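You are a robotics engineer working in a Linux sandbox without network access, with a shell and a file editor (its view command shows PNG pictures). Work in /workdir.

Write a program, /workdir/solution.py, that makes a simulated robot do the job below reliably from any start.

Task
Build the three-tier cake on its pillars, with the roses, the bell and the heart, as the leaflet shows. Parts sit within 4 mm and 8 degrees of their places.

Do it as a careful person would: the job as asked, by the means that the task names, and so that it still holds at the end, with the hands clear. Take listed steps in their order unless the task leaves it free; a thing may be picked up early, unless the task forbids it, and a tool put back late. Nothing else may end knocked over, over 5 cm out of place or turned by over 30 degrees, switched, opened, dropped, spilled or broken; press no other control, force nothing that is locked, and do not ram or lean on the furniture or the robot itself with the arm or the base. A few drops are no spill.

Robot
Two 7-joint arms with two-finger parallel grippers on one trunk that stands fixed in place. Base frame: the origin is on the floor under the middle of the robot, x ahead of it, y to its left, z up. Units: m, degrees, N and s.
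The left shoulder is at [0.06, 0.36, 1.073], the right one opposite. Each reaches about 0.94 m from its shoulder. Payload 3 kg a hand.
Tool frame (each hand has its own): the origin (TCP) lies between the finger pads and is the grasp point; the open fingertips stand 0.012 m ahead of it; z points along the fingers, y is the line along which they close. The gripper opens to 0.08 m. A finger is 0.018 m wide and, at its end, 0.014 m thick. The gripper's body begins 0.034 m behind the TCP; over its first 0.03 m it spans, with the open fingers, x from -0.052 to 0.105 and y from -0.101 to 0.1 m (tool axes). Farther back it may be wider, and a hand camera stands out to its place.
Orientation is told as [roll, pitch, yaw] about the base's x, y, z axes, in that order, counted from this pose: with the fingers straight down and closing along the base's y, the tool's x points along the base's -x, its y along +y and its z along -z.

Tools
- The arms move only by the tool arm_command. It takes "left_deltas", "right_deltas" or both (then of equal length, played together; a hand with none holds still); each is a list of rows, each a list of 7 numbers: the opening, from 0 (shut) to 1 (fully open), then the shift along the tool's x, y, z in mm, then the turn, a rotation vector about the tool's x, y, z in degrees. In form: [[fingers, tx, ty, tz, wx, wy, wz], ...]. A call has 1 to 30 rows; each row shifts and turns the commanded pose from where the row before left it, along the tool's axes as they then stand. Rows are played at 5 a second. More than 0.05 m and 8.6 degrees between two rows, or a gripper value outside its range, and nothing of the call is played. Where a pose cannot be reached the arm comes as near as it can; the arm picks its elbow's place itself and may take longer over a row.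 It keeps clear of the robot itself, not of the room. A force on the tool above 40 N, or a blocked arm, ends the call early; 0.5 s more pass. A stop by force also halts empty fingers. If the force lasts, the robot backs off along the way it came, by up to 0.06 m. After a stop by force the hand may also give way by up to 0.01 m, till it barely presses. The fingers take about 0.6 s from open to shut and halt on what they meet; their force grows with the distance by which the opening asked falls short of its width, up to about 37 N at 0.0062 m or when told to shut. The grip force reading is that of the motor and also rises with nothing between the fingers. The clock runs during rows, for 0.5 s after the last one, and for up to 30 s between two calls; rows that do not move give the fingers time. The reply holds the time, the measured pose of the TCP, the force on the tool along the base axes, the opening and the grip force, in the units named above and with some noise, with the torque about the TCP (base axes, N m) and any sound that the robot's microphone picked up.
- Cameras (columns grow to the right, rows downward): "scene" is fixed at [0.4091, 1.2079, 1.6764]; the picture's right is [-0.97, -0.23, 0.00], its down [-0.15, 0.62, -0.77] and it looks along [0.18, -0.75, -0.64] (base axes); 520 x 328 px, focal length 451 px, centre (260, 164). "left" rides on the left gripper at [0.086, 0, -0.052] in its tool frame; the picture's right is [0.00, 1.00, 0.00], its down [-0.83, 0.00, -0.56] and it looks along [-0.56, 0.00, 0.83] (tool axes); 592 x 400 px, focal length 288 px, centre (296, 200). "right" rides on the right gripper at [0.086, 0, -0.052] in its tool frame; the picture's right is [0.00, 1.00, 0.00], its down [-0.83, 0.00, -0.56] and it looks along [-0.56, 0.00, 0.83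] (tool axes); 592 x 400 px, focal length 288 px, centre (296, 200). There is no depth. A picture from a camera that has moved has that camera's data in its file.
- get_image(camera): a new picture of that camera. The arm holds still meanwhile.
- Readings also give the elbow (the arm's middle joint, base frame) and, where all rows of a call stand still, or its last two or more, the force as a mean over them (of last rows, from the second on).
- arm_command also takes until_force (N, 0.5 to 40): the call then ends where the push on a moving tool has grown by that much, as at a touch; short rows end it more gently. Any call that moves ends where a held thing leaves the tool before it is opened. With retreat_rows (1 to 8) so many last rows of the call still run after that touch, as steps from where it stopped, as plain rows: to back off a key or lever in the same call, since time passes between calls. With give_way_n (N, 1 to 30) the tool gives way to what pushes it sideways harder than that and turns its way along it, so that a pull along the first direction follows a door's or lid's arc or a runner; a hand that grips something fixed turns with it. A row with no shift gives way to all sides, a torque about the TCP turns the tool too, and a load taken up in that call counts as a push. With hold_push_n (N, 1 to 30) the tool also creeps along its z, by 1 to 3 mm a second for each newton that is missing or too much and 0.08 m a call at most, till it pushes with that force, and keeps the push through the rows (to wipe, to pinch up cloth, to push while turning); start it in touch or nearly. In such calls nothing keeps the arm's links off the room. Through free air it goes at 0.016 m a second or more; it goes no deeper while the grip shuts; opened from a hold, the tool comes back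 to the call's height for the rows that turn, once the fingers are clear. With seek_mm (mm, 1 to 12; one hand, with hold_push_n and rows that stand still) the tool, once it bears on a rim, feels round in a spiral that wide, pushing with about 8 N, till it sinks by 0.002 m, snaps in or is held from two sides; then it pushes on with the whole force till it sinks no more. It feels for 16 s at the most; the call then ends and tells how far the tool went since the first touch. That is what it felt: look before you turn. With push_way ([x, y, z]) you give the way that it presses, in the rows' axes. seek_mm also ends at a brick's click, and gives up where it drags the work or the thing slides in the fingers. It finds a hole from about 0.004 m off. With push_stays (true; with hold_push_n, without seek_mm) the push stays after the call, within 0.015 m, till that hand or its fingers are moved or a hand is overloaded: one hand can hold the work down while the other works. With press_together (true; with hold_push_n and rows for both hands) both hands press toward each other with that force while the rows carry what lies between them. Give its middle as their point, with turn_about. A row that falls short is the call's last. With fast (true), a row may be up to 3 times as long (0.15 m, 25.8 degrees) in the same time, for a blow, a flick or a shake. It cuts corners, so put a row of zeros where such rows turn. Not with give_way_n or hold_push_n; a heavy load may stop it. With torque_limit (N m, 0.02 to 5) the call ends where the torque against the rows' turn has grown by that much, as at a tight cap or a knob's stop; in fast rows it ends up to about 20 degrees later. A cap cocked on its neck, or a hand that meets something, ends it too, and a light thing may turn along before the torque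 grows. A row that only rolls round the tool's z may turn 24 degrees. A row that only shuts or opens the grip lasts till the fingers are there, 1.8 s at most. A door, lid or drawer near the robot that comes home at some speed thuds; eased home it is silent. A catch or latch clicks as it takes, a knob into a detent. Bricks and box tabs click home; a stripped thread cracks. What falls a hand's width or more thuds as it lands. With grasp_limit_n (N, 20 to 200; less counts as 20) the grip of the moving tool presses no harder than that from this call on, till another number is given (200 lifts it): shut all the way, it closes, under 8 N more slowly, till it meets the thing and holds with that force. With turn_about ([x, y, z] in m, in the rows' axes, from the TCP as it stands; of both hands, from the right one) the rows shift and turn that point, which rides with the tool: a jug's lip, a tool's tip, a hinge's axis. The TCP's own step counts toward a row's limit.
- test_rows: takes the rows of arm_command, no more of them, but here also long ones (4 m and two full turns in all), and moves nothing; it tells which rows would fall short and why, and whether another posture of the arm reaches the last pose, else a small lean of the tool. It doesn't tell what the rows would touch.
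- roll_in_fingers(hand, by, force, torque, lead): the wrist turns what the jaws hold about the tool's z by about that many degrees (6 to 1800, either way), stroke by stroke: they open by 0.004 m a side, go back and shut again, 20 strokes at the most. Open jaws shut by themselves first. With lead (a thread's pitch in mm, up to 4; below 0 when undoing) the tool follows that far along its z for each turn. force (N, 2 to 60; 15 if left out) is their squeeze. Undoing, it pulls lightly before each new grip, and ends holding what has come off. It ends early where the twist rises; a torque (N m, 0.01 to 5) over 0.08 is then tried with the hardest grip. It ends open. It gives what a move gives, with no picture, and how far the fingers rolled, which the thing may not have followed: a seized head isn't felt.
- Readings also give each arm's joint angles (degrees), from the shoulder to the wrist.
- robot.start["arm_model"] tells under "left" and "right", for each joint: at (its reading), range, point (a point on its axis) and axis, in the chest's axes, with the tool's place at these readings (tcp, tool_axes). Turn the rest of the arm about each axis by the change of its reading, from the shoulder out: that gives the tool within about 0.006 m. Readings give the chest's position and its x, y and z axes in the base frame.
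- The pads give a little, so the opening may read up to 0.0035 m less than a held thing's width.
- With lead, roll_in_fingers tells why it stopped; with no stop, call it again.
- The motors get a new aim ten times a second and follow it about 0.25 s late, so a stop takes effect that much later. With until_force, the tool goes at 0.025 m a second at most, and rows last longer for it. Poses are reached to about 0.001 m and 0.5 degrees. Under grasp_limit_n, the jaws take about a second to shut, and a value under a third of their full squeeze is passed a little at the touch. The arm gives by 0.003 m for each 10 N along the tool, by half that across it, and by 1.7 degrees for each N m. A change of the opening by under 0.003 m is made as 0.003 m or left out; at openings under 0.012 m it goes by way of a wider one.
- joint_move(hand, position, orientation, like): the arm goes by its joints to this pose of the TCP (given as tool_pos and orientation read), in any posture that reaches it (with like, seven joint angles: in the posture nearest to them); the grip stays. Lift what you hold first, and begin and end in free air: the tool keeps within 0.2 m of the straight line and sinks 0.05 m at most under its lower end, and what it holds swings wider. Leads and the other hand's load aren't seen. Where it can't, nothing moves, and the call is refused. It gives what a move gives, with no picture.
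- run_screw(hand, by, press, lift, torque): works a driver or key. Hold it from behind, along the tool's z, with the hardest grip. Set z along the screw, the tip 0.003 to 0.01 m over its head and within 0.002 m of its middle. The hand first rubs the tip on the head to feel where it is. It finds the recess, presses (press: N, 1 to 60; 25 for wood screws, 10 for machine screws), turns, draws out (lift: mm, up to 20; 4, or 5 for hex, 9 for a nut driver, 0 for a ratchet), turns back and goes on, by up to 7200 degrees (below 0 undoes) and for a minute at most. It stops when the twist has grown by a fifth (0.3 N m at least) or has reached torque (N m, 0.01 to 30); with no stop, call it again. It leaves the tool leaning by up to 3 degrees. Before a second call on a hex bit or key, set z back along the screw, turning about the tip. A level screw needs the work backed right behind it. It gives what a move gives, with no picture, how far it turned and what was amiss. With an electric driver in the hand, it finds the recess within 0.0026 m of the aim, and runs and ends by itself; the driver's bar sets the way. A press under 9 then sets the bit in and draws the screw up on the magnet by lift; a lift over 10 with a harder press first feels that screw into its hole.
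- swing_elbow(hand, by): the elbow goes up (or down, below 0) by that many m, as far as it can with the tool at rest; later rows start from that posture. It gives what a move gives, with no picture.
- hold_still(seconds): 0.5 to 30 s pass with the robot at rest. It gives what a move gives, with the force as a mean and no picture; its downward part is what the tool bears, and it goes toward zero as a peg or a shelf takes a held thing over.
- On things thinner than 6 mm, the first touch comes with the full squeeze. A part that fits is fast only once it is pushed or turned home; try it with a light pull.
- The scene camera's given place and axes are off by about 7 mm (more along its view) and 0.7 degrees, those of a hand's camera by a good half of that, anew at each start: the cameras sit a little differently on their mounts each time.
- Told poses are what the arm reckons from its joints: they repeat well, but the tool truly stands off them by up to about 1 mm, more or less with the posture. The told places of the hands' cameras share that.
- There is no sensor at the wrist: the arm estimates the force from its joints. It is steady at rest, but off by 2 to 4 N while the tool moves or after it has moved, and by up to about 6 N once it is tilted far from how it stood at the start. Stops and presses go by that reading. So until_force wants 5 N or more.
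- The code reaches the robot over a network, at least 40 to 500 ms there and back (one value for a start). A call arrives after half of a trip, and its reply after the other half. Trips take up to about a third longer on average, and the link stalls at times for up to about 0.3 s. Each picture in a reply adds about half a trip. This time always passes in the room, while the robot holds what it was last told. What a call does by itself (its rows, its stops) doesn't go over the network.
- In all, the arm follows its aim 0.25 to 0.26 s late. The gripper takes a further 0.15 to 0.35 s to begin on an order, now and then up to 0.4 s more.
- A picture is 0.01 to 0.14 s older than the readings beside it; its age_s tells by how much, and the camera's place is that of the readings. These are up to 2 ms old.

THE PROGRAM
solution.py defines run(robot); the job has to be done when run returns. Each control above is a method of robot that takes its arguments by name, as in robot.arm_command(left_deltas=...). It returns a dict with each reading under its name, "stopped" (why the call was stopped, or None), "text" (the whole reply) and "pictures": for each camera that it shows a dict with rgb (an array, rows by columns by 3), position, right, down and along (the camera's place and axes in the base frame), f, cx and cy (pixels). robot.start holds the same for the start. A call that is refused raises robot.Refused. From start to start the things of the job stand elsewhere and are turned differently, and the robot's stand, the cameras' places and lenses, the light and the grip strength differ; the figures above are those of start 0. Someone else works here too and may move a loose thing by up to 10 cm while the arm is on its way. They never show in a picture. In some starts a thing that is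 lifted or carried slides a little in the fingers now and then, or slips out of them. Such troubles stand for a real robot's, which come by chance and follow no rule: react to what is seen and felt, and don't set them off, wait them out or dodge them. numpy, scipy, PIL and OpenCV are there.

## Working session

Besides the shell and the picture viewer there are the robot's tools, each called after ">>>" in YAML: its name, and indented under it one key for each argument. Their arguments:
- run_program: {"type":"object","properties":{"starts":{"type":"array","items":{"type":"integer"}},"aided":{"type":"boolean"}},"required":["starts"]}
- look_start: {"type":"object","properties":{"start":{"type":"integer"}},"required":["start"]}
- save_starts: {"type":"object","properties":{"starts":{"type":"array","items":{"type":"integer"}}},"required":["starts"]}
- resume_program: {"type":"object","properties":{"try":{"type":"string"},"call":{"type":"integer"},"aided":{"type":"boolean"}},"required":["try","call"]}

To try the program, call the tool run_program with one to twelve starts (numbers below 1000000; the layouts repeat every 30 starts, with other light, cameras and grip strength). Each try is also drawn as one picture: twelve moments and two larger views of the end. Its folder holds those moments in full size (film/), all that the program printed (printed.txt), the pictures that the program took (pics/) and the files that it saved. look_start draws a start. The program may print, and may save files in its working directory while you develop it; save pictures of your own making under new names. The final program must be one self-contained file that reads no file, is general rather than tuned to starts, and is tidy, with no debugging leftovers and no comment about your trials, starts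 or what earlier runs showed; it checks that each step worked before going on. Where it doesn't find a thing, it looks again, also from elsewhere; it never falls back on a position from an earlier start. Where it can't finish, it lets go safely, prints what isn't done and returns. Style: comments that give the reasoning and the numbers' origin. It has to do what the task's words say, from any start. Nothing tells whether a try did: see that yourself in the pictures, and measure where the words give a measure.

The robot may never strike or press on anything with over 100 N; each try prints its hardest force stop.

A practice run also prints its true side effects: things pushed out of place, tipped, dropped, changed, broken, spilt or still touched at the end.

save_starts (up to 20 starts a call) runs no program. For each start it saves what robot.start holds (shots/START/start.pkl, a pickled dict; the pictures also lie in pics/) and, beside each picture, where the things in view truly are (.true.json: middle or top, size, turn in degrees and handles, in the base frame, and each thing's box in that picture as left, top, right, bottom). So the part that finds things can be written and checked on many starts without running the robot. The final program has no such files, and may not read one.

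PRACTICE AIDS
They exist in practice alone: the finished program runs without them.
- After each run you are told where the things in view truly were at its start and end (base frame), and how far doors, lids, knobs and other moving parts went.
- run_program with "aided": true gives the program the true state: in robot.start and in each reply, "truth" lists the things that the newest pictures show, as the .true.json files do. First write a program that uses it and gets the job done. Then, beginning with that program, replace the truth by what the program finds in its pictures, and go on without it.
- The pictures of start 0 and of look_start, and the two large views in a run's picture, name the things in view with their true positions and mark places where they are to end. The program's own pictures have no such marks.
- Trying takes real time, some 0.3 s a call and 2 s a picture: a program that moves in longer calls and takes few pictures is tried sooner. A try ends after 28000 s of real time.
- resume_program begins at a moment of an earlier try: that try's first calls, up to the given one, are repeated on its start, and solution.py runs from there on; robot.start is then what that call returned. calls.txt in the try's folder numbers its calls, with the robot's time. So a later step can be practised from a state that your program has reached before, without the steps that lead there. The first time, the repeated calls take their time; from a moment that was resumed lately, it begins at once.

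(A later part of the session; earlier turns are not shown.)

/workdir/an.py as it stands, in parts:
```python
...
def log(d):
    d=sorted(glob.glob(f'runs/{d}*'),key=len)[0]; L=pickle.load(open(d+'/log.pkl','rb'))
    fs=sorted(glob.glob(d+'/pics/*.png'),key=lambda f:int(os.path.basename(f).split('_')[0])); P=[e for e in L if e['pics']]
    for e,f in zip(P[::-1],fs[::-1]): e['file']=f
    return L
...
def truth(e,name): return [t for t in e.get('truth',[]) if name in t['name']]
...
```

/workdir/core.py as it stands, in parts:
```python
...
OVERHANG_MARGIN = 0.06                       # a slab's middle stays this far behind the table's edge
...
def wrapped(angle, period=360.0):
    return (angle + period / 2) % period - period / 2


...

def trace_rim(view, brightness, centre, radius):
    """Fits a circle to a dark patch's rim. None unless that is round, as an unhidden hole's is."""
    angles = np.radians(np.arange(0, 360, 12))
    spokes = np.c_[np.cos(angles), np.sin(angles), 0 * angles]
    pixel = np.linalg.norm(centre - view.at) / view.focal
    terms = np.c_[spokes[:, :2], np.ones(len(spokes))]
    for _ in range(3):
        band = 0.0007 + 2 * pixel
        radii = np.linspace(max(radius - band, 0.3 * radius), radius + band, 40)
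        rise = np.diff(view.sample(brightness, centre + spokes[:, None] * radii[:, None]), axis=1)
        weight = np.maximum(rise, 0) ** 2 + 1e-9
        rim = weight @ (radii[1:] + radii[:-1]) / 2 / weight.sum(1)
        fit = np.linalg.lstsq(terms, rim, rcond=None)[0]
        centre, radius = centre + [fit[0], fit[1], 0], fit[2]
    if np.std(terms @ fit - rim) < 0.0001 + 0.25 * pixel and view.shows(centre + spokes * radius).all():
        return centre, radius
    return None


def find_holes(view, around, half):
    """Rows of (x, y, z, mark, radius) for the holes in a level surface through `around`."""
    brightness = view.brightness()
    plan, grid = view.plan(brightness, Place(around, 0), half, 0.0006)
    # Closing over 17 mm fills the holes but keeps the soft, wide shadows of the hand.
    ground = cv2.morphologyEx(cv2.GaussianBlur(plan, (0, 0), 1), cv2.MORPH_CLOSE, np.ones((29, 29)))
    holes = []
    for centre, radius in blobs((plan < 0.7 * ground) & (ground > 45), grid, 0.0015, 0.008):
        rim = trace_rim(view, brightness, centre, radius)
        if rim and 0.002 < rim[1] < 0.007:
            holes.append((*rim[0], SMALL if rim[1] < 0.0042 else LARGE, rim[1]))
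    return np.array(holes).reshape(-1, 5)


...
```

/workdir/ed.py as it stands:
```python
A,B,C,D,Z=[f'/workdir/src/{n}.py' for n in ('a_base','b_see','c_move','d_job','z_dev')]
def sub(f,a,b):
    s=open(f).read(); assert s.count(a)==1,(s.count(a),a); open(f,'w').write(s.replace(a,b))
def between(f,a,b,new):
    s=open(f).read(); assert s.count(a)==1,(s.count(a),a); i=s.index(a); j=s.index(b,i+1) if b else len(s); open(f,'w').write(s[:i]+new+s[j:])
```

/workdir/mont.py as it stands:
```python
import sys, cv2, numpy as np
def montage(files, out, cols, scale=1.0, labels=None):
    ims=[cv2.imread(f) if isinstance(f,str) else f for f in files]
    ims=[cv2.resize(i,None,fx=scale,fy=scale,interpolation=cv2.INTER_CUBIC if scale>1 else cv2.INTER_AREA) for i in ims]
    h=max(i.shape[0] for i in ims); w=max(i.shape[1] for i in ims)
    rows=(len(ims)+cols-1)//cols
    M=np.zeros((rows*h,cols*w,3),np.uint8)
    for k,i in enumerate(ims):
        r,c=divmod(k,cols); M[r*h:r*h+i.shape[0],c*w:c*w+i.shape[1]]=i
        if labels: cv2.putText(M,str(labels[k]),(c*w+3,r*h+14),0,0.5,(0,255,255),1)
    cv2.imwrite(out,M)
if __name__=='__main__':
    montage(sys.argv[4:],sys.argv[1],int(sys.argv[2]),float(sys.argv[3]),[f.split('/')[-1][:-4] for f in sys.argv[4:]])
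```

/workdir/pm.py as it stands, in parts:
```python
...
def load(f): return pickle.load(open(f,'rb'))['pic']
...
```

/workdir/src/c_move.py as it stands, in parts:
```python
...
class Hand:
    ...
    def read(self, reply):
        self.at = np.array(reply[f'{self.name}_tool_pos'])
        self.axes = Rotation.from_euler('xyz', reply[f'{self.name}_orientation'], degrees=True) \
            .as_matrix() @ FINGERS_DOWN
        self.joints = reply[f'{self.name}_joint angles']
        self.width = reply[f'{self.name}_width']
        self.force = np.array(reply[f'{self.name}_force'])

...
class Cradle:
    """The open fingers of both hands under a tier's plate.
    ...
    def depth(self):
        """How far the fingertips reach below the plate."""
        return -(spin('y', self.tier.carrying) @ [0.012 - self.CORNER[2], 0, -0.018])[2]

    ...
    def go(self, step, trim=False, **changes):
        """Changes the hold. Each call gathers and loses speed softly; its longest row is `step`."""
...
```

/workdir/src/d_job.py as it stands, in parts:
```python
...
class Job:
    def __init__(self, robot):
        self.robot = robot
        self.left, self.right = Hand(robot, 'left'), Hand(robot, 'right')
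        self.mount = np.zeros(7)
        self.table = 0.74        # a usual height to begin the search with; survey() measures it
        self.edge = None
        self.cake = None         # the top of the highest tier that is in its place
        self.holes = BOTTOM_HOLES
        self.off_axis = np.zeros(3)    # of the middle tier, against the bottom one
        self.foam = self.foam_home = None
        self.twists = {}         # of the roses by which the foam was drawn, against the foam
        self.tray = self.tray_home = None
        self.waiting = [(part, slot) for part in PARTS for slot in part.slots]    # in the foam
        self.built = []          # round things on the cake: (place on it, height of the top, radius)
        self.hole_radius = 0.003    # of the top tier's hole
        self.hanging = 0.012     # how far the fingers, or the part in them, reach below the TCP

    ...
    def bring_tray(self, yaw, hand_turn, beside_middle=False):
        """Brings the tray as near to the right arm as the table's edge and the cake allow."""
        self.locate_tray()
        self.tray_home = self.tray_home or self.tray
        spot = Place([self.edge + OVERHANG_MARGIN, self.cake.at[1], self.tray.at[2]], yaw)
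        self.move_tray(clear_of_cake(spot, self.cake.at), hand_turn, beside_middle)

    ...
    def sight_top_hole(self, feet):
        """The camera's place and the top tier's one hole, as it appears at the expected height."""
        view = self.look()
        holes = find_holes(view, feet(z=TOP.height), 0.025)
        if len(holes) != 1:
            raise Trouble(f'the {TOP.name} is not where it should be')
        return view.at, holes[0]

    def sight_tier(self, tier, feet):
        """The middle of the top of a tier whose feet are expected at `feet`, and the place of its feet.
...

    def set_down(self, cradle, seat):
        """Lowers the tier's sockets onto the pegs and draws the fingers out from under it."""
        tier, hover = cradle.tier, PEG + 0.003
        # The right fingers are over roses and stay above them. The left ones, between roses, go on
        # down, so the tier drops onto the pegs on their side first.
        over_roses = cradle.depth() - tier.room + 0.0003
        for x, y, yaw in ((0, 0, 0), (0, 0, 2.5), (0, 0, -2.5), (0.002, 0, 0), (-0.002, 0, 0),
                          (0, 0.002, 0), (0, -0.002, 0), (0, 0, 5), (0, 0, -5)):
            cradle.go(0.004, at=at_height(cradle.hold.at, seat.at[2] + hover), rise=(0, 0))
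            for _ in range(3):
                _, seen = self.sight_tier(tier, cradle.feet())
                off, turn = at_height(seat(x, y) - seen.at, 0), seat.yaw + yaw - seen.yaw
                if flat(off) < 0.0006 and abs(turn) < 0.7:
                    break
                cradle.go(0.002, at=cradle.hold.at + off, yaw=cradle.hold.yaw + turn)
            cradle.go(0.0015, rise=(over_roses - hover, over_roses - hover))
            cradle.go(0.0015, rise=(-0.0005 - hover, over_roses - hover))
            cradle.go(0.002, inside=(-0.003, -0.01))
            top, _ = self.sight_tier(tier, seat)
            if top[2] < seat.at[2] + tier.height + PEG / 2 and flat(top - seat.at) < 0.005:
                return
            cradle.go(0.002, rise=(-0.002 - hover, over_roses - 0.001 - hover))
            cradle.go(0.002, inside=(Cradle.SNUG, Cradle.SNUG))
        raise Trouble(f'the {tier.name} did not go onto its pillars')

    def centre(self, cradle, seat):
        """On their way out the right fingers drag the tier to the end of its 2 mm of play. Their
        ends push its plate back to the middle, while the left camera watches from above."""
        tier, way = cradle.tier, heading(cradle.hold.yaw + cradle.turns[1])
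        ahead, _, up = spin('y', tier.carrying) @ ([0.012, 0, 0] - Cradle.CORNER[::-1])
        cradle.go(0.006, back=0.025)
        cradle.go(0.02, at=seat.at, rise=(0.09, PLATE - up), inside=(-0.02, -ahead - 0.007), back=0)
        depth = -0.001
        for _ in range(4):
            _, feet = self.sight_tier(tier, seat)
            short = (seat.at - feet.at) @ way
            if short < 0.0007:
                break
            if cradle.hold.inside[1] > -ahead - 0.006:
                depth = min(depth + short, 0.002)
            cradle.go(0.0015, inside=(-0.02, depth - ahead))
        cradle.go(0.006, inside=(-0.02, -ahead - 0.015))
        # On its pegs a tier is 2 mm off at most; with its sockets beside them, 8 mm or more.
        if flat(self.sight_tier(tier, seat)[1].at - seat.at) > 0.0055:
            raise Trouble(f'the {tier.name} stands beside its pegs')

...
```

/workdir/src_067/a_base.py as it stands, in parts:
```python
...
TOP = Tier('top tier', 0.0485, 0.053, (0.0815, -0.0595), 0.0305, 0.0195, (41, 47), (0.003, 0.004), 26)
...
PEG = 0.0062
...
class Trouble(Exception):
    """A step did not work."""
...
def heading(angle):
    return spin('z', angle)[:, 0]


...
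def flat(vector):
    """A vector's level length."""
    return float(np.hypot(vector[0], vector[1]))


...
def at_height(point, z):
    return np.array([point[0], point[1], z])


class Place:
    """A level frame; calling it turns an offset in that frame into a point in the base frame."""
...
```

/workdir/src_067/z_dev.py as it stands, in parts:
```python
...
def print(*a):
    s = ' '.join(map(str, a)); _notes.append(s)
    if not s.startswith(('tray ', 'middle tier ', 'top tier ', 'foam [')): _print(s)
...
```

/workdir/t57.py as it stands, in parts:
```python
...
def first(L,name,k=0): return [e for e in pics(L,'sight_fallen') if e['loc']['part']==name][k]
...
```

```bash
cd /workdir; python3 - <<'E'
from an import *
import sys,core; sys.modules['solution']=core
S=pickle.load(open(sorted(glob.glob('shots/*/start.pkl'))[0],'rb'))
m=S['arm_model']['right']
print([j['range'] for j in (m['joints'] if 'joints' in m else m)] if not isinstance(m,dict) or 'joints' in m else m.keys())
for d in sorted(glob.glob('runs/069*/log.pkl')):
    L=pickle.load(open(d,'rb'))
    es=[e for e in L if 'set_top_tier' in e['stack'] and 'set_down' in e['stack'] and e['call']=='arm_command']
    e=es[-2]; c=e['state']['cake']
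    print(d[5:-8],round(c[1]),np.round(c[0],3),np.round(e['right_joint angles']).astype(int),np.round(e['left_joint angles']).astype(int))
for d in sorted(glob.glob('runs/066*/log.pkl')):
    L=pickle.load(open(d,'rb'))
    es=[e for e in L if e['pics'] and 'set_top_tier' in e['stack'] and 'cradle' in e and truth(e,'top cake')]
    print(d[5:-8],[round(wrapped(truth(e,'top cake')[0]['yaw']-e['cradle'][0][1]+90,90),1) for e in es[:9]])
E
ls src; cat build.py; cat src/x_*.py | head -70
```

```text
dict_keys(['at', 'range', 'point', 'axis', 'slides', 'tcp', 'tool_axes'])
069_start122 -5 [0.714 0.213 0.894] [  25   71    9   45 -107  -25  -95] [-15  40  14  94  57  73  51]
069_start125 -6 [0.748 0.196 0.894] [  -1   81   57   68  -75    0 -172] [-11  47  11  82  58  77  54]
069_start126 -9 [0.716 0.216 0.895] [  21   72   27   41 -144  -18  -70] [-15  43  14  88  54  78  51]
069_start132 4 [0.724 0.226 0.894] [  -2   87   66   69  -67    5 -191] [-16  40  14  94  61  70  51]
069_start133 -6 [0.72  0.188 0.895] [  12   70   35   50 -142  -17  -81] [-10  41  11  91  60  74  51]
069_start134 -2 [0.747 0.234 0.895] [   3   87   65   62  -63    6 -192] [-16  45  13  86  57  74  54]
069_start135 -9 [0.734 0.214 0.894] [   9   72   38   65  -77   -8 -150] [-15  46  14  83  53  78  53]
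069_start136 6 [0.744 0.186 0.894] [  -8   87   68   74  -67    6 -194] [-13  42  16  91  61  67  54]
069_start137 -14 [0.718 0.205 0.895] [  13   66   36   58 -146   -4  -72] [-11  47  10  81  53  84  51]
069_start138 3 [0.729 0.216 0.893] [  -3   86   67   71  -66    6 -192] [-15  40  14  94  61  69  52]
069_start139 13 [0.748 0.205 0.896] [  -4   88   69   69  -64    7 -197] [-22  45  24  90  54  65  56]
069_start140 -2 [0.747 0.234 0.895] [   3   87   66   62  -63    6 -193] [-16  45  14  86  57  74  54]
066_start102 [0.2, 0.2, 0.2, 0.2, -0.8, -0.8, -0.2, -0.2, 0.8]
066_start14 [0.2, 0.2, 0.2, 0.2, 2.2, 2.2, 2.3, 1.3, 4.3]
066_start3 [0.2, 0.2, 0.2, 0.2, 0.2, 0.2, 1.0, 1.0, 3.0]
066_start36 [0.4, 0.4, 0.4, -0.6, -0.6, -0.6, -1.1, -1.1, -1.1]
066_start48 [-0.1, -0.1, -0.1, -0.1, -3.1, -3.1, -2.9, 1.1, 0.1]
066_start52 [0.6, 0.6, 0.6, -0.4, -1.4, -1.4, -1.6, -1.6, 0.4]
066_start57 [0.5, 0.5, 0.5, 0.5, -1.5, -1.5, -3.1, -3.1, -3.1]
066_start86 [0.0, 0.0, 0.0, 0.0, -1.0, -1.0, -0.5, -0.5, 2.5]
066_start88 [0.4, 0.4, 0.4, 0.4, 0.4, 0.4, 3.5, 3.5, 1.5]
066_start92 [-0.4, -0.4, -0.4, -0.4, 1.6, 1.6, 2.9, 1.9, 0.9]
066_start95 [0.8, 0.8, -0.2, 0.8, -3.2, -4.2, -4.1, -4.1, -5.1]
066_start99 [0.4, 0.4, 0.4, 0.4, -0.6, -0.6, 0.2, 0.2, 2.2]
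a_base.py
b_see.py
c_move.py
d_job.py
x_drop.py
x_fall.py
x_hand.py
x_lean.py
x_pivot.py
z_dev.py
"""build.py [final | last=N | resume=DIR:stepindex]"""
import sys,pickle,numpy as np
a=dict(x.split('=') if '=' in x else (x,1) for x in sys.argv[1:])
s=''.join(open(f'src/{n}.py').read() for n in ('a_base','b_see','c_move','d_job'))
open('core.py','w').write(s)
if 'x' in a: s+=open(f"src/x_{a['x']}.py").read()
if 'final' not in a:
    res=None
    if 'resume' in a:
        d,k=a['resume'].split(':'); k=int(k); log=pickle.load(open(f'runs/{d}/log.pkl','rb'))
        names=list(dict.fromkeys(e['state']['step'] for e in log))
        i=[e['state']['step'] for e in log].index(names[k]); res=(k+int(a.get('off',0)),log[i]['state']); print('resume at call',log[i]['n']-1,names[k])
    s+=f"\nfrom numpy import array\n_RESUME={res!r}\n_LAST={a.get('last')}\n"+open('src/z_dev.py').read()
open('solution.py','w').write(s); compile(s,'s','exec')

# ======== practice: let parts fall on purpose, and look at them ========
def _drop(self, part, slot, hole, rise, rng, turn=0):
    left = self.left
    lean = lean_for(self.foam(*slot), self.cake(*hole))
    tip = self.take(part, slot, turn, lean)
    axes = upright(self.cake.yaw + turn, lean); real = self.cake; self.cake = real.raised(rise)
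    try:
        rows = left.rows(self.way_over(self.cake(*hole, HOVER) - axes @ tip, axes), 0.04)
        k = int(rng.integers(0, len(rows) - 2))
        for r in rows[k:]: r[0] = min(1, (part.width + 0.02) / 0.08)
        left.play(rows[:k + 3]); left.opening = FULL_OPENING; self.hanging = 0.012
        self.dropped = left.at.copy()
        z = max(0.95, self.cake.at[2] + 0.0725)
        for yaw in (0, 55, -55):
            self.travel(within_reach(at_height(self.dropped - 0.04 * heading(yaw), z)), upright(yaw))
            self.look()
    finally:
        self.cake = real
def _xsteps(self):
    rng = np.random.default_rng(int(self.left.at[0] * 1e5))
    def f(part, holes, rise, turn=0):
        def g():
            i = int(rng.integers(len(part.slots)))
            try: _drop(self, part, part.slots[i], holes[i], rise, rng, turn)
            except Trouble as t:
                print(part.name, t); self.left.grip(0.06); self.left.shift(0.05 * UP)
        return part.name, g
    return [('survey', self.survey), ('foam', self.draw_foam_near), f(BELL, [(0, 0)], 0), f(LARGE_ROSE, BOTTOM_HOLES[4:8, :2], 0),
            f(LONG_PILLAR, BOTTOM_HOLES[:4, :2], 0), f(SMALL_ROSE, MIDDLE_HOLES[4:8, :2], 0.0877), f(SHORT_PILLAR, MIDDLE_HOLES[:4, :2], 0.0877),
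            f(HEART, [(0, 0)], 0.167, -90)]
Job.steps = _xsteps

# ======== practice: let parts fall on purpose during the real job ========
_insert = Job.insert
def _dropping(self, part, tip, hole, turn, lean, in_foam=False):
    left = self.left
    if not hasattr(self, 'rng'): self.rng = np.random.default_rng(int(self.foam_home.at[0] * 1e3) + _SEED); self.dropped = set()
    key = (part.name, tuple(hole))
    if in_foam or key in self.dropped or self.rng.random() > _SHARE:
        return _insert(self, part, tip, hole, turn, lean, in_foam)
    self.dropped.add(key)
    axes = upright(self.cake.yaw + turn, lean)
    rows = left.rows(self.way_over(self.cake(*hole, HOVER) - axes @ tip, axes), 0.04)
    k = int(self.rng.integers(1, len(rows) - 2))
    for r in rows[k:]: r[0] = min(1, (part.width + 0.02) / 0.08)
    left.play(rows[:k + 3])
    raise Slipped('DROP ' + part.name)
Job.insert = _dropping
_sf = Job.sight_fallen
def _sight(self, part, around, half, yaws, r):
    f = _sf(self, part, around, half, yaws, r); self.fallen = np.r_[f.head, f.stem, f.score]
    _notes.append(f'   sight {half} {f.score:.2f} {f.head.round(3)} tilt {90 + np.degrees(np.arcsin(f.stem[2])):.0f}'); return f
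Job.sight_fallen = _sight
_pu = Job.pick_up
def _pick(self, part, fallen, pick):
    r = _pu(self, part, fallen, pick); _notes.append(f'  pick w{self.left.width}/{pick.width} {pick.handy} {(pick.axes.T @ fallen.stem).round(1)} {bool(r)}'); return r
Job.pick_up = _pick
_sp = Job.set_part
def _set(self, part, slot, hole, turn=0):
    try: _sp(self, part, slot, hole, turn)
    except Trouble as t:
        print('FAILED', t); raise
Job.set_part = _set
_st = Job.steps
def _xsteps(self):
    def guard(name, f):
        def g():
            if 'tier' in name and getattr(self, 'short', False): raise Trouble('pillar missing')
            f()
```

```bash
cd /workdir; python3 - <<'E'
from ed import *
sub(B,'''def trace_rim(view, brightness, centre, radius):
    """Fits a circle to a dark patch's rim. None unless that is round, as an unhidden hole's is."""
''','''def trace_rim(view, brightness, centre, radius, slack):
    """Fits a circle to a dark patch's rim. None unless that is round within `slack`, as an unhidden hole's is."""
''')
sub(B,"if np.std(terms @ fit - rim) < 0.0001 + 0.25 * pixel and","if np.std(terms @ fit - rim) < slack + 0.25 * pixel and")
sub(B,"def find_holes(view, around, half):","def find_holes(view, around, half, slack=0.0001):")
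sub(B,"rim = trace_rim(view, brightness, centre, radius)","rim = trace_rim(view, brightness, centre, radius, slack)")
sub(D,'''        holes = find_holes(view, feet(z=TOP.height), 0.025)
''','''        holes = find_holes(view, feet(z=TOP.height), 0.025, 0.0004)    # tilted by 15 degrees, it looks that oval
''')
between(D,'    def set_down(self, cradle, seat):','    def centre(self','''    def set_down(self, cradle, seat):
        """Lowers the tier's sockets onto the pegs and draws the fingers out from under it.

        The sockets find the pegs from 4 degrees off. The top tier may creep round on the pads by
        more than that, unseen, so after a miss other turns are tried first.
        """
        tier, hover = cradle.tier, PEG + 0.003
        # The right fingers are over roses and stay above them. The left ones, between roses, go on
        # down, so the tier drops onto the pegs on their side first.
        over_roses = cradle.depth() - tier.room + 0.0003
        lean = tier.height * over_roses / (2 * tier.plate)    # of its top, at the least, when it does
        for x, y, yaw in ((0, 0, 0), (0, 0, -4), (0, 0, 4), (0, 0, 0), (0, 0, -8), (0.002, 0, 0), (-0.002, 0, 0),
                          (0, 0.002, 0), (0, -0.002, 0), (0, 0, 7)):
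            cradle.go(0.004, trim=True, at=at_height(cradle.hold.at, seat.at[2] + hover), rise=(0, 0))
            for _ in range(3):
                level, seen = self.sight_tier(tier, cradle.feet())
                off, turn = at_height(seat(x, y) - seen.at, 0), seat.yaw + yaw - seen.yaw
                if flat(off) < 0.0006 and abs(turn) < 0.7:
                    break
                cradle.go(0.002, at=cradle.hold.at + off, yaw=cradle.hold.yaw + turn)
            cradle.go(0.0015, rise=(over_roses - hover, over_roses - hover))
            cradle.go(0.0015, rise=(-0.0005 - hover, over_roses - hover))
            top, _ = self.sight_tier(tier, seat)
            if (level - top) @ heading(seat.yaw + cradle.turns[0]) > lean / 2:
                cradle.go(0.002, inside=(-0.003, -0.01))
                top, _ = self.sight_tier(tier, seat)
                if top[2] < seat.at[2] + tier.height + PEG / 2 and flat(top - seat.at) < 0.005:
                    return
            print(f'The {tier.name} has missed its pegs and is lifted again.')
            # While it rests on them, the fingers are free to take it evenly anew.
            cradle.go(0.002, rise=(-0.002 - hover, over_roses - 0.001 - hover))
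            cradle.go(0.002, at=at_height(seat(x, y), cradle.hold.at[2]), inside=(Cradle.SNUG, Cradle.SNUG))
        raise Trouble(f'the {tier.name} did not go onto its pillars')

''')
E
cat > src/x_turn.py <<'E'

# ======== practice: the tier lies turned on the fingers ========
_take_up = Job.take_up
def _turned(self, cradle, feet):
    if cradle.tier is TOP and _TURN:
        feet = Place(feet.at, feet.yaw - _TURN); cradle.go(0.01, yaw=feet.yaw)
    return _take_up(self, cradle, feet)
Job.take_up = _turned
_st = Job.sight_tier
def _sight(self, tier, feet):
    import sys
    r = _st(self, tier, feet); f = sys._getframe(1)
    if f.f_code.co_name == 'set_down':
        v = f.f_locals; c = v['cradle']; seat = v['seat']; way = heading(seat.yaw + c.turns[0]); d = (r[0] - seat(z=tier.height)) * 1000
        t = [t for t in self.robot.log[-1].get('truth', []) if t['name'].startswith(tier.name[:3])]
        o = f"{v['yaw']} rise {np.round(np.array(c.hold.rise) * 1000, 1)} in {c.hold.inside[0] * 1000:.0f} left {-d @ way:.1f} side {np.cross(way, d)[2]:.1f} up {d[2]:.1f}"
        if t: o += f" | {np.round((np.array(t[0]['centre']) - seat.at) * 1000)} yaw {wrapped(t[0]['yaw'] - seat.yaw, 90):.0f} tilt {t[0]['tilt']}"
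        print(' ', o)
    return r
Job.sight_tier = _sight
E
echo "_TURN = 7" >> src/x_turn.py; grep -n "def wrapped" -A4 src/a_base.py; sed -n 60,100p src/z_dev.py; python3 build.py x=turn resume=069_start132:8 last=1; python3 -c "
import pickle,glob
S=pickle.load(open(sorted(glob.glob('shots/*/start.pkl'))[0],'rb'));print(S['arm_model']['right']['range'])"
```

```text
143:def wrapped(angle, period=360.0):
144-    return (angle + period / 2) % period - period / 2
145-
146-
147-def yaw_of(axes):
        for k, p in ((2, BELL), (3, LARGE_ROSE), (4, LONG_PILLAR), (6, SMALL_ROSE), (7, SHORT_PILLAR)):
            if _RESUME[0] > k: s.waiting = [w for w in s.waiting if w[0] is not p]
    def wrap(name, f):
        def g():
            s.step = name
            f()
        return name, g
    return [wrap(*x) for x in steps[:_LAST]]
Job.steps = _newsteps
def run(robot):
    spy = _Spy(robot)
    try: _run(spy)
    except Exception: print(_tb.format_exc()[-900:])
    open('notes.txt', 'w').write('\n'.join(_notes))
    _pk.dump(spy.log, open('log.pkl', 'wb')); print('calls', spy.n)
resume at call 406 the top tier
[[-164.0, 164.0], [-99.0, 99.0], [-164.0, 164.0], [6.0, 174.0], [-164.0, 164.0], [-33.0, 179.0], [-209.0, 119.0]]
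```

>>> resume_program:
  try: "069_start132"
  call: 406
  aided: true

```text
start 132: the program ran to its end; ended at 857 s after 35 calls; force stops 0; side effects: none; picture: runs/070_start132/film.png
truly, at the start (base frame, m): bottom cake tier middle [0.726, 0.225, 0.773], turned -86.0 degrees; middle cake tier middle [0.646, 0.594, 0.794], turned -87.0 degrees; top cake tier middle [0.786, 0.502, 0.792], turned -87.0 degrees; large sugar rose middle [0.606, 0.021, 0.766], turned -89.0 degrees; small sugar rose middle [0.663, 0.023, 0.764], turned -89.0 degrees; short pillar middle [0.779, 0.024, 0.78], turned -89.0 degrees; long pillar middle [0.839, 0.025, 0.789], turned -89.0 degrees; large sugar rose middle [0.607, -0.041, 0.766], turned -89.0 degrees; small sugar rose middle [0.664, -0.039, 0.764], turned -89.0 degrees; short pillar middle [0.78, -0.038, 0.78], turned -89.0 degrees; long pillar middle [0.84, -0.037, 0.789], turned -89.0 degrees; large sugar rose middle [0.608, -0.103, 0.766], turned -89.0 degrees; small sugar rose middle [0.665, -0.101, 0.764], turned -89.0 degrees; short pillar middle [0.781, -0.1, 0.78], turned -89.0 degrees; long pillar middle [0.841, -0.099, 0.789], turned -89.0 degrees; large sugar rose middle [0.609, -0.165, 0.766], turned -89.0 degrees
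truly, at the end (base frame, m): bottom cake tier middle [0.726, 0.226, 0.773], turned -86.0 degrees; middle cake tier middle [0.726, 0.226, 0.868], turned -86.0 degrees; top cake tier middle [0.584, 0.368, 0.792], turned -137.0 degrees; small sugar rose middle [0.773, 0.229, 0.893], turned -85.0 degrees; short pillar middle [0.751, 0.205, 0.895], turned -86.0 degrees; small sugar rose middle [0.722, 0.274, 0.893], turned -86.0 degrees; short pillar middle [0.701, 0.248, 0.895], turned -86.0 degrees; large sugar rose middle [0.731, 0.153, 0.806], turned -86.0 degrees; small sugar rose middle [0.729, 0.179, 0.893], turned -86.0 degrees; short pillar middle [0.703, 0.2, 0.895], turned -86.0 degrees; large sugar rose middle [0.654, 0.221, 0.806], turned -87.0 degrees; small sugar rose middle [0.679, 0.224, 0.893], turned -86.0 degrees; short pillar middle [0.747, 0.251, 0.895], turned -86.0 degrees; long pillar middle [0.692, 0.187, 0.802], turned -87.0 degrees; heart topper middle [0.618, -0.105, 0.78], turned -89.0 degrees; tier tray middle [0.573, 0.467, 0.754], turned -137.0 degrees
Stopped: the hands did not follow with the top tier (None). Not done: the top tier
calls 35
```

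```bash
cd /workdir; cat > t80.py <<'E'
from an import *
import sys,core; sys.modules['solution']=core
L=log(sys.argv[1])
for e,f in list(zip(L,L[1:]))[int(sys.argv[2]):int(sys.argv[3])]:
    if e['call']=='get_image': continue
    print(e['n'],e['stack'][:2],np.round(e['left_tool_pos'],3),np.round(e['right_tool_pos'],3),np.round(e['right_joint angles']).astype(int),np.round(e['right_force']).astype(int),(e.get('stopped') or '')[:40],[l[:170] for l in e['text'].split('\n') if 'reach' in l or 'short' in l])
E
python3 t80.py 070_start132 14 28
```

```text
16 ['move', 'travel'] [0.657 0.431 1.001] [ 0.351 -0.45   1.1  ] [ -1 -48 -14 155 -11  73  -7] [ 0  2 -1]  []
17 ['swing', 'reach_for'] [0.657 0.431 0.896] [ 0.351 -0.45   1.1  ] [ -1 -48 -14 155 -11  73  -7] [ 0  0 -1]  []
18 ['move', 'reach_for'] [0.657 0.431 0.896] [ 0.399 -0.099  1.05 ] [ 17 -20  20 142   8  57  31] [-1  2 -1]  []
19 ['swing', 'reach_for'] [0.657 0.431 0.896] [0.493 0.344 0.902] [ 54  53  12  72 -66  41 -90] [ 1 -2 -1]  []
21 ['go', '_turned'] [0.664 0.421 0.895] [0.492 0.355 0.902] [ 57  57  11  64 -63  49 -88] [ 0 -1  0]  []
22 ['go', 'take_up'] [0.664 0.422 0.814] [0.491 0.355 0.82 ] [ 58  66   9  59 -65  45 -84] [-2  0  0]  []
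23 ['go', 'take_up'] [0.63  0.398 0.778] [0.528 0.36  0.78 ] [ 58  80   9  40 -62  46 -92] [-2  1 -1]  []
25 ['go', 'take_up'] [0.615 0.389 0.764] [0.538 0.36  0.767] [ 62  88  -2  28 -45  46 -99] [-1  0 -2]  ['right hand out of reach, approached as far as the arm can: row 6 (row 6: the arm is stretched; short by 0.005 m and 0.0 degrees)']
26 ['go', 'abandon'] [0.639 0.404 0.788] [0.518 0.358 0.792] [ 63  74  -4  49 -50  41 -91] [-3  0 -1]  []
27 ['move', 'shift'] [0.639 0.404 0.788] [0.43  0.345 0.886] [ 70  50  -4  78 -54  42 -82] [ 0 -1  0]  []
28 ['withdraw', 'set_tier'] [0.639 0.404 0.788] [0.43  0.345 0.946] [ 69  44  -2  79 -52  45 -86] [0 0 0]  []
```

```bash
cd /workdir; sed -i 's/^_TURN = .*/_TURN = -7/' src/x_turn.py; python3 build.py x=turn resume=069_start132:8 last=1; cat > t81.py <<'E'
from an import *
import sys,core; sys.modules['solution']=core
for d in sorted(glob.glob(sys.argv[1]+'/log.pkl')):
    L=pickle.load(open(d,'rb'))
    o=d[5:-8]
    for k in ('set_middle_tier','set_top_tier'):
        es=[e for e in L if k in e['stack'] and 'take_up' in e['stack'] and e['call']=='arm_command']
        if es:
            e=min(es,key=lambda e:e['right_joint angles'][3]); o+=f" {e['right_joint angles'][3]:.0f} {e['right_joint angles'][1]:.0f}"
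    print(o,end=' | ')
E
python3 t81.py 'runs/06[689]*'
```

```text
resume at call 406 the top tier
066_start102 53 91 25 90 | 066_start14 54 90 42 81 | 066_start3 68 82 62 70 | 066_start36 55 90 39 83 | 066_start48 58 88 43 80 | 066_start52 66 82 61 71 | 066_start57 68 81 62 70 | 066_start86 62 85 54 75 | 066_start88 61 86 52 76 | 066_start92 54 90 36 85 | 066_start95 65 83 58 73 | 066_start99 62 87 56 74 | 068_start120 64 84 54 75 | 068_start121 65 84 59 72 | 068_start122 55 90 | 068_start123 67 81 62 70 | 068_start124 63 85 51 76 | 068_start125 66 82 61 71 | 068_start126 54 90 40 82 | 068_start127 61 86 52 76 | 068_start128 58 88 48 78 | 068_start129 62 85 54 75 | 068_start130 62 86 25 91 | 068_start131 54 90 34 85 | 069_start122 56 89 38 84 | 069_start125 66 82 61 71 | 069_start126 55 89 40 82 | 069_start132 53 91 24 91 | 069_start133 64 84 55 74 | 069_start134 54 90 44 80 | 069_start135 59 87 49 78 | 069_start136 68 81 57 73 | 069_start137 57 88 47 79 | 069_start138 57 88 44 80 | 069_start139 63 85 36 85 | 069_start140 52 91 38 83 | 
```

>>> resume_program:
  try: "069_start132"
  call: 406
  aided: true

```text
start 132: the program ran to its end; ended at 955 s after 85 calls; force stops 0; side effects: none; picture: runs/071_start132/film.png
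truly, at the start (base frame, m): bottom cake tier middle [0.726, 0.225, 0.773], turned -86.0 degrees; middle cake tier middle [0.646, 0.594, 0.794], turned -87.0 degrees; top cake tier middle [0.786, 0.502, 0.792], turned -87.0 degrees; large sugar rose middle [0.606, 0.021, 0.766], turned -89.0 degrees; small sugar rose middle [0.663, 0.023, 0.764], turned -89.0 degrees; short pillar middle [0.779, 0.024, 0.78], turned -89.0 degrees; long pillar middle [0.839, 0.025, 0.789], turned -89.0 degrees; large sugar rose middle [0.607, -0.041, 0.766], turned -89.0 degrees; small sugar rose middle [0.664, -0.039, 0.764], turned -89.0 degrees; short pillar middle [0.78, -0.038, 0.78], turned -89.0 degrees; long pillar middle [0.84, -0.037, 0.789], turned -89.0 degrees; large sugar rose middle [0.608, -0.103, 0.766], turned -89.0 degrees; small sugar rose middle [0.665, -0.101, 0.764], turned -89.0 degrees; short pillar middle [0.781, -0.1, 0.78], turned -89.0 degrees; long pillar middle [0.841, -0.099, 0.789], turned -89.0 degrees; large sugar rose middle [0.609, -0.165, 0.766], turned -89.0 degrees
truly, at the end (base frame, m): bottom cake tier middle [0.726, 0.226, 0.773], turned -86.0 degrees; middle cake tier middle [0.727, 0.227, 0.868], turned -87.0 degrees; top cake tier middle [0.727, 0.227, 0.949], turned -90.0 degrees; large sugar rose middle [0.731, 0.154, 0.806], turned -86.0 degrees; small sugar rose middle [0.729, 0.179, 0.893], turned -86.0 degrees; short pillar middle [0.704, 0.202, 0.895], turned -84.0 degrees; large sugar rose middle [0.654, 0.221, 0.806], turned -87.0 degrees; small sugar rose middle [0.679, 0.224, 0.893], turned -90.0 degrees; long pillar middle [0.693, 0.187, 0.802], turned -85.0 degrees; heart topper middle [0.618, -0.105, 0.78], turned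 -89.0 degrees; decoration board middle [0.615, -0.042, 0.75], turned -89.0 degrees; tier tray middle [0.574, 0.468, 0.754], turned -137.0 degrees
  0 rise [0 0] in 6 left 1.8 side 0.4 up 9.3 | [ 1.  3. 34.] yaw -9 tilt 0
  0 rise [0 0] in 6 left 0.3 side -0.8 up 9.2 | [ 1.  1. 33.] yaw -9 tilt 0
  0 rise [0 0] in 6 left -0.5 side 0.3 up 9.5 | [ 1.  1. 34.] yaw -8 tilt 0
  0 rise [-9.7 -4.1] in 6 left 3.0 side 4.5 up 6.4 | [ 4.  3. 30.] yaw -9 tilt 6
  0 rise [-9.7 -4.1] in -3 left 2.3 side 6.1 up 4.0 | [ 5.  4. 29.] yaw -6 tilt 6
The top tier has missed its pegs and is lifted again.
  -4 rise [0 0] in 6 left 2.8 side 1.2 up 9.2 | [ 2.  5. 34.] yaw -7 tilt 1
  -4 rise [0 0] in 6 left 0.7 side -1.5 up 8.1 | [-0.  3. 33.] yaw -11 tilt 1
  -4 rise [0 0] in 6 left -0.4 side -0.6 up 8.2 | [ 1.  1. 33.] yaw -11 tilt 1
  -4 rise [-9.7 -4.1] in 6 left 4.7 side 1.3 up 3.5 | [ 2.  3. 27.] yaw -8 tilt 5
  -4 rise [-9.7 -4.1] in -3 left -0.6 side 1.6 up 0.8 | [ 3.  1. 25.] yaw -4 tilt 0
The cake is built.
calls 85
```

```bash
cd /workdir; grep -n "OVERHANG_MARGIN" src/*.py | cut -c1-170; python3 - <<'E'
from ed import *
sub(D,'''        spot = Place([self.edge + OVERHANG_MARGIN, self.cake.at[1], self.tray.at[2]], yaw)
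''','''        # Rid of the middle tier it may overhang further. That spares the right arm its full stretch,
        # in which it follows its rows badly.
        margin = OVERHANG_MARGIN if beside_middle else OVERHANG_MARGIN - 0.02
        spot = Place([self.edge + margin, self.cake.at[1], self.tray.at[2]], yaw)
''')
E
cat > src/x_turn.py <<'E'

# ======== practice: the tier lies turned or aside on the fingers ========
_sd = Job.set_down
def _series(self, cradle, seat):
    hover = PEG + 0.003
    for k, (dx, dy, e) in enumerate(_ERRORS):
        self.bias = np.array([dx, dy, 0]) / 1000; self.lines = []
        if k:
            cradle.go(0.002, rise=(-0.002 - hover, -0.0051))
            cradle.go(0.002, at=at_height(seat.at, cradle.hold.at[2]), yaw=seat.yaw - e)
            cradle.go(0.002, inside=(Cradle.SNUG, Cradle.SNUG))
        print('errors', dx, dy, e)
        _sd(self, cradle, seat)
Job.set_down = _series
_st = Job.sight_tier
def _sight(self, tier, feet):
    import sys
    r = _st(self, tier, feet); f = sys._getframe(1)
    if f.f_code.co_name == 'set_down':
        v = f.f_locals; c = v['cradle']; seat = v['seat']; way = heading(seat.yaw + c.turns[0]); d = (r[0] - seat(z=tier.height)) * 1000
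        t = [t for t in self.robot.log[-1].get('truth', []) if t['name'].startswith(tier.name[:3])]
        o = f"{v['yaw']} in {c.hold.inside[0] * 1000:.0f} left {-d @ way:.1f} side {np.cross(way, d)[2]:.1f} up {d[2]:.1f}"
        if t: o += f" | {np.round((np.array(t[0]['centre']) - seat.at) * 1000)} yaw {wrapped(t[0]['yaw'] - seat.yaw, 90):.0f} tilt {t[0]['tilt']}"
        if c.hold.rise[0] < -0.005:
            self.bias = 0 * self.bias; print('   ', self.last, '>', o); self.last = ''
        else:
            self.last = o.split('|')[-1]
            r = (r[0], Place(r[1].at - self.bias, r[1].yaw))
    return r
Job.sight_tier = _sight
E
echo "_ERRORS = [(0,0,0),(0,0,8),(0,5,0),(0,-5,0),(5,0,0),(-5,0,0),(-3,3,7),(0,0,-9),(3,3,-6)]" >> src/x_turn.py; python3 build.py x=turn resume=069_start132:8 last=1
```

```text
src/a_base.py:39:OVERHANG_MARGIN = 0.06                       # a slab's middle stays this far behind the table's edge
src/c_move.py:293:            allowed &= (gap - BOARD_RADIUS > room) & (centre.real > edge + OVERHANG_MARGIN)
src/d_job.py:563:        spot = Place([self.edge + OVERHANG_MARGIN, self.cake.at[1], self.tray.at[2]], yaw)
resume at call 406 the top tier
```

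>>> resume_program:
  try: "069_start132"
  call: 406
  aided: true

```text
start 132: the program ran to its end; ended at 1208 s after 212 calls; force stops 0; side effects: none; picture: runs/072_start132/film.png
truly, at the start (base frame, m): bottom cake tier middle [0.726, 0.225, 0.773], turned -86.0 degrees; middle cake tier middle [0.646, 0.594, 0.794], turned -87.0 degrees; top cake tier middle [0.786, 0.502, 0.792], turned -87.0 degrees; large sugar rose middle [0.606, 0.021, 0.766], turned -89.0 degrees; small sugar rose middle [0.663, 0.023, 0.764], turned -89.0 degrees; short pillar middle [0.779, 0.024, 0.78], turned -89.0 degrees; long pillar middle [0.839, 0.025, 0.789], turned -89.0 degrees; large sugar rose middle [0.607, -0.041, 0.766], turned -89.0 degrees; small sugar rose middle [0.664, -0.039, 0.764], turned -89.0 degrees; short pillar middle [0.78, -0.038, 0.78], turned -89.0 degrees; long pillar middle [0.84, -0.037, 0.789], turned -89.0 degrees; large sugar rose middle [0.608, -0.103, 0.766], turned -89.0 degrees; small sugar rose middle [0.665, -0.101, 0.764], turned -89.0 degrees; short pillar middle [0.781, -0.1, 0.78], turned -89.0 degrees; long pillar middle [0.841, -0.099, 0.789], turned -89.0 degrees; large sugar rose middle [0.609, -0.165, 0.766], turned -89.0 degrees
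truly, at the end (base frame, m): bottom cake tier middle [0.727, 0.226, 0.773], turned -86.0 degrees; middle cake tier middle [0.727, 0.227, 0.868], turned -86.0 degrees; top cake tier middle [0.726, 0.225, 0.949], turned -85.0 degrees; small sugar rose middle [0.723, 0.275, 0.893], turned -90.0 degrees; large sugar rose middle [0.731, 0.154, 0.806], turned -86.0 degrees; small sugar rose middle [0.73, 0.18, 0.893], turned -80.0 degrees; short pillar middle [0.704, 0.201, 0.895], turned -70.0 degrees; large sugar rose middle [0.654, 0.221, 0.806], turned -87.0 degrees; small sugar rose middle [0.679, 0.224, 0.893], turned -109.0 degrees; long pillar middle [0.693, 0.188, 0.802], turned -72.0 degrees; heart topper middle [0.618, -0.105, 0.78], turned -89.0 degrees; tier tray middle [0.555, 0.452, 0.754], turned -136.0 degrees
errors 0 0 0
     [ 1.  1. 33.] yaw -4 tilt 0 > 0 in 6 left 3.1 side 0.8 up 4.8 | [ 1.  2. 28.] yaw -3 tilt 4
     > 0 in -3 left -1.1 side -0.7 up 1.2 | [-0. -0. 25.] yaw -2 tilt 0
errors 0 0 8
     [ 1. -0. 33.] yaw 2 tilt 1 > 0 in 6 left 3.0 side 1.8 up 4.8 | [ 2.  2. 28.] yaw 1 tilt 4
     > 0 in -3 left -0.7 side -0.5 up 1.1 | [ 1.  1. 25.] yaw -1 tilt 0
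errors 0 5 0
     [ 1.  7. 34.] yaw -2 tilt 0 > 0 in 6 left 9.1 side -0.0 up 4.7 | [ 1.  7. 28.] yaw -3 tilt 5
     > 0 in -3 left 9.9 side -0.8 up 6.0 | [-0.  7. 28.] yaw -3 tilt 6
The top tier has missed its pegs and is lifted again.
     [ 1.  1. 33.] yaw -7 tilt 1 > -4 in 6 left 4.4 side 1.4 up 3.5 | [ 2.  3. 27.] yaw -6 tilt 4
     > -4 in -3 left 1.0 side 1.4 up 1.4 | [ 2.  2. 25.] yaw -3 tilt 0
errors 0 -5 0
     [ 1. -4. 34.] yaw -3 tilt 0 > 0 in 6 left -5.8 side 0.5 up 5.6 | [ 2. -5. 30.] yaw -3 tilt 0
The top tier has missed its pegs and is lifted again.
     [ 1.  1. 34.] yaw -5 tilt 1 > -4 in 6 left 3.4 side 1.1 up 5.1 | [ 1.  2. 28.] yaw -4 tilt 4
     > -4 in -3 left -0.1 side 0.5 up 1.2 | [ 2.  1. 25.] yaw -2 tilt 0
errors 5 0 0
     [ 6.  1. 34.] yaw -2 tilt 0 > 0 in 6 left 4.1 side 5.8 up 4.6 | [ 6.  3. 28.] yaw -2 tilt 4
     > 0 in -3 left 0.0 side 3.2 up 1.1 | [ 4.  1. 25.] yaw -2 tilt 0
errors -5 0 0
     [-4. -0. 34.] yaw -2 tilt 1 > 0 in 6 left 0.4 side -4.4 up 7.8 | [-3.  1. 32.] yaw -3 tilt 1
     > 0 in -3 left -0.4 side -5.2 up 7.2 | [-4.  1. 31.] yaw -2 tilt 0
The top tier has missed its pegs and is lifted again.
     [ 1.  2. 34.] yaw -7 tilt 0 > -4 in 6 left 4.2 side 1.8 up 5.2 | [ 2.  3. 28.] yaw -6 tilt 4
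     > -4 in -3 left -0.6 side 1.1 up 1.2 | [ 2.  1. 25.] yaw -3 tilt 0
errors -3 3 7
     [-3.  4. 33.] yaw 2 tilt 0 > 0 in 6 left 2.3 side -4.1 up 7.2 | [-2.  4. 31.] yaw 3 tilt 2
The top tier has missed its pegs and is lifted again.
     [ 1.  1. 33.] yaw -4 tilt 1 > -4 in 6 left 3.3 side 1.5 up 5.0 | [ 2.  2. 28.] yaw -3 tilt 4
     > -4 in -3 left -1.0 side 1.5 up 1.3 | [ 3. -0. 25.] yaw -1 tilt 0
Stopped: the hands did not follow with the top tier (None). Not done: the top tier
calls 212
```

```bash
cd /workdir; python3 - <<'E'
from an import *
import sys,core; sys.modules['solution']=core
for d in sorted(glob.glob('runs/069*/log.pkl')):
    L=pickle.load(open(d,'rb'))
    n=open(d[:-7]+'notes.txt').read().split('\n')
    print(d[5:-8],(L[-1]['state']['off_axis']*1000).round(1)[:2],[l[7:10]+l[l.index('[['):] for l in n if l.startswith('centre')])
print()
for d in sorted(glob.glob('runs/066*/log.pkl')):
    L=pickle.load(open(d,'rb'))
    def last(name,es):
        t=[truth(e,name) for e in es if truth(e,name)]; return np.array(t[-1][0]['centre'])[:2]
    b,m,t=(last(k,L) for k in ('bottom cake','middle cake','top cake'))
    sm=[e for e in L if 'set_middle_tier' in e['stack'] and 'set_down' in e['stack']]; st=[e for e in L if 'set_top_tier' in e['stack'] and 'set_down' in e['stack']]
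    print(d[5:-8],'seat err',((sm[0]['state']['cake'][0][:2]-b)*1000).round(1),((st[0]['state']['cake'][0][:2]-m)*1000).round(1),'off',(L[-1]['state']['off_axis']*1000).round(1)[:2],'true',((m-b)*1000).round(1),'top',((t-m)*1000).round(1))
E
```

```text
069_start122 [-1.   0.7] ['mid[[-0.9, -0.5], [-1.0, -0.5], [-0.7, -0.4], [-0.3, -0.1], [-0.3, -0.1]]', 'top[[-1.7, 0.6], [-1.7, 0.6]]']
069_start125 [-0.1  0.9] ['mid[[-1.7, -1.3], [-1.5, -1.0], [-0.9, -0.3], [0.4, 0.9], [-0.0, 0.7]]', 'top[[-1.9, 0.5], [-2.0, 0.5]]']
069_start126 [-1.1  0.6] ['mid[[-1.9, -0.2], [-1.3, 1.0], [-1.3, 0.9]]', 'top[[-1.0, 1.6], [-1.0, 1.6]]']
069_start132 [-0.9  0.4] ['mid[[-1.2, -1.7], [-1.0, -1.2], [-0.7, 0.1], [-0.8, -0.4]]']
069_start133 [-0.3  0.7] ['mid[[-1.7, -0.5], [-1.6, -0.4], [-0.5, 0.4], [-0.5, 0.4]]', 'top[[-1.5, 0.8], [-1.4, 0.9]]']
069_start134 [-0.4  1.2] ['mid[[-2.1, -0.0], [-2.0, 0.0], [-1.7, 0.3], [-0.7, 0.3], [-1.0, 0.8]]', 'top[[-0.5, -0.1], [-0.5, -0.1]]']
069_start135 [-0.6 -0.2] ['mid[[-1.8, -1.1], [-1.6, -1.0], [-0.5, -0.4], [-0.7, -0.4]]', 'top[[-1.0, -1.2], [-0.7, -1.2], [0.0, -0.1], [0.0, -0.1]]']
069_start136 [-1.   0.3] ['mid[[-1.4, 0.1], [-1.3, 0.1], [-0.9, 0.4], [-0.9, 0.5]]', 'top[[-2.7, 0.6], [-2.7, 0.5]]']
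069_start137 [ 0.3 -0.8] ['mid[[-1.4, -1.0], [-1.3, -1.0], [-1.1, -1.1], [-0.3, -0.7], [-0.3, -0.6]]', 'top[[-1.3, 0.8], [-1.2, 0.8]]']
069_start138 [0.4 1.1] ['mid[[-1.7, -0.9], [-1.6, -0.6], [-1.2, 0.0], [0.3, 0.4], [0.2, 0.5]]', 'top[[-0.3, -3.1], [-0.5, -2.7], [0.6, -0.9], [0.5, -1.0]]']
069_start139 [ 0.2 -0.2] ['mid[[-1.1, -1.2], [-0.7, -0.7], [0.0, -0.1], [-0.1, -0.1]]', 'top[[-1.0, -1.3], [0.2, -0.4], [0.2, -0.4]]']
069_start140 [-0.1 -0.2] ['mid[[-0.6, -0.9], [-0.6, -0.9], [-0.6, -0.8], [-0.3, -0.1], [-0.2, -0.1]]', 'top[[-0.5, 0.1], [-0.5, 0.1]]']

066_start102 seat err [-0.4 -0.1] [-0.7 -1.1] off [-0.3  0. ] true [0. 1.] top [-1.  0.]
066_start14 seat err [-0.8 -0.1] [ 1.7 -0.4] off [-0.8  0. ] true [-1.  0.] top [1. 0.]
066_start3 seat err [0.  0.1] [0.  0.2] off [-0.   0.1] true [0. 0.] top [0. 0.]
066_start36 seat err [-0.5  0.6] [-0.9  0.8] off [-0.4  1.2] true [0. 1.] top [-1.  0.]
066_start48 seat err [-0.8 -0.7] [-0.2 -2.2] off [-2.1  0.4] true [-1. -1.] top [0. 1.]
066_start52 seat err [-0.3  0.9] [-0.   1.1] off [-0.7  0.1] true [-1.  0.] top [0. 0.]
066_start57 seat err [ 1.  -0.1] [ 0.8 -0.1] off [-0.2  0. ] true [0. 0.] top [1. 0.]
066_start86 seat err [ 0.3 -0.5] [ 2.2 -0.8] off [ 0.1 -0.1] true [1. 0.] top [ 1. -1.]
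066_start88 seat err [ 0.5 -0.2] [-0.6  0.2] off [-0.1  0.4] true [1. 0.] top [-1.  1.]
066_start92 seat err [ 0.3 -0.9] [ 2.1 -1.5] off [-0.6 -0.6] true [0. 0.] top [0. 1.]
066_start95 seat err [ 0.6 -0.4] [0.2 0.1] off [-0.4 -1.6] true [ 0. -2.] top [0. 0.]
066_start99 seat err [ 2.8 -0.9] [ 2.5 -0.6] off [-0.4 -0.1] true [ 2. -1.] top [1. 1.]
```

```bash
cd /workdir; python3 - <<'E'
from an import *
import sys,core; sys.modules['solution']=core
for d in ['069_start139','069_start137','069_start132','066_start99','066_start92','066_start86','066_start14','066_start48']:
    L=pickle.load(open(f'runs/{d}/log.pkl','rb')); last=None; o=d
    for p,e in zip(L,L[1:]):
        c=e['state'].get('cake')
        if c and e['state']['step']!='finding the bottom tier' and (last is None or np.abs(c[0]-last).max()>1e-6):
            last=c[0]; k=[s for s in p['stack'] if s in('check_cake','locate_tier','locate_top','set_down')]
            o+=f" | {p['n']}{k[-1][:7] if k else ''} {(c[0][:2]*1000).round(1)}"
    t=[truth(e,'bottom cake') for e in L if truth(e,'bottom cake')]
    print(o,'T',t and (t[0][0]['centre'][:2],t[-1][0]['centre'][:2]))
E
```

```text
069_start139 | 27 [746.  204.6] | 250set_dow [746.  204.6] | 268locate_ [746.2 204.4] | 422check_c [748.4 205.2] | 459set_dow [748.4 205.2] | 475locate_ [749.3 204.4] T []
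069_start137 | 25 [715.3 207.2] | 263set_dow [715.3 207.2] | 283locate_ [715.6 206.4] | 440check_c [718.  205.4] | 477set_dow [718.  205.4] | 491locate_ [717.9 206.9] T []
069_start132 | 21 [725.1 225.7] | 243set_dow [725.1 225.7] | 261locate_ [724.2 226.2] T []
066_start99 | 27 [746.4 208.8] | 220check_c [748.8 208.1] | 256set_dow [748.8 208.1] | 276locate_ [748.4 208. ] | 435check_c [750.5 207.4] | 472set_dow [750.5 207.4] T ([0.746, 0.209], [0.746, 0.209])
066_start92 | 21 [712.3 212.1] | 242set_dow [712.3 212.1] | 262locate_ [711.7 211.5] | 416check_c [714.1 211.5] | 453set_dow [714.1 211.5] T ([0.712, 0.213], [0.712, 0.213])
066_start86 | 23 [730.3 196.5] | 245set_dow [730.3 196.5] | 266locate_ [730.4 196.4] | 437check_c [733.2 196.2] | 474set_dow [733.2 196.2] T ([0.73, 0.197], [0.73, 0.197])
066_start14 | 27 [747.2 232.9] | 242set_dow [747.2 232.9] | 262locate_ [746.4 232.9] | 420check_c [748.7 232.6] | 457set_dow [748.7 232.6] T ([0.748, 0.233], [0.748, 0.233])
066_start48 | 27 [729.2 214.3] | 264set_dow [729.2 214.3] | 280locate_ [727.  214.7] | 437check_c [728.8 211.8] | 472set_dow [728.8 211.8] T ([0.73, 0.215], [0.73, 0.215])
```

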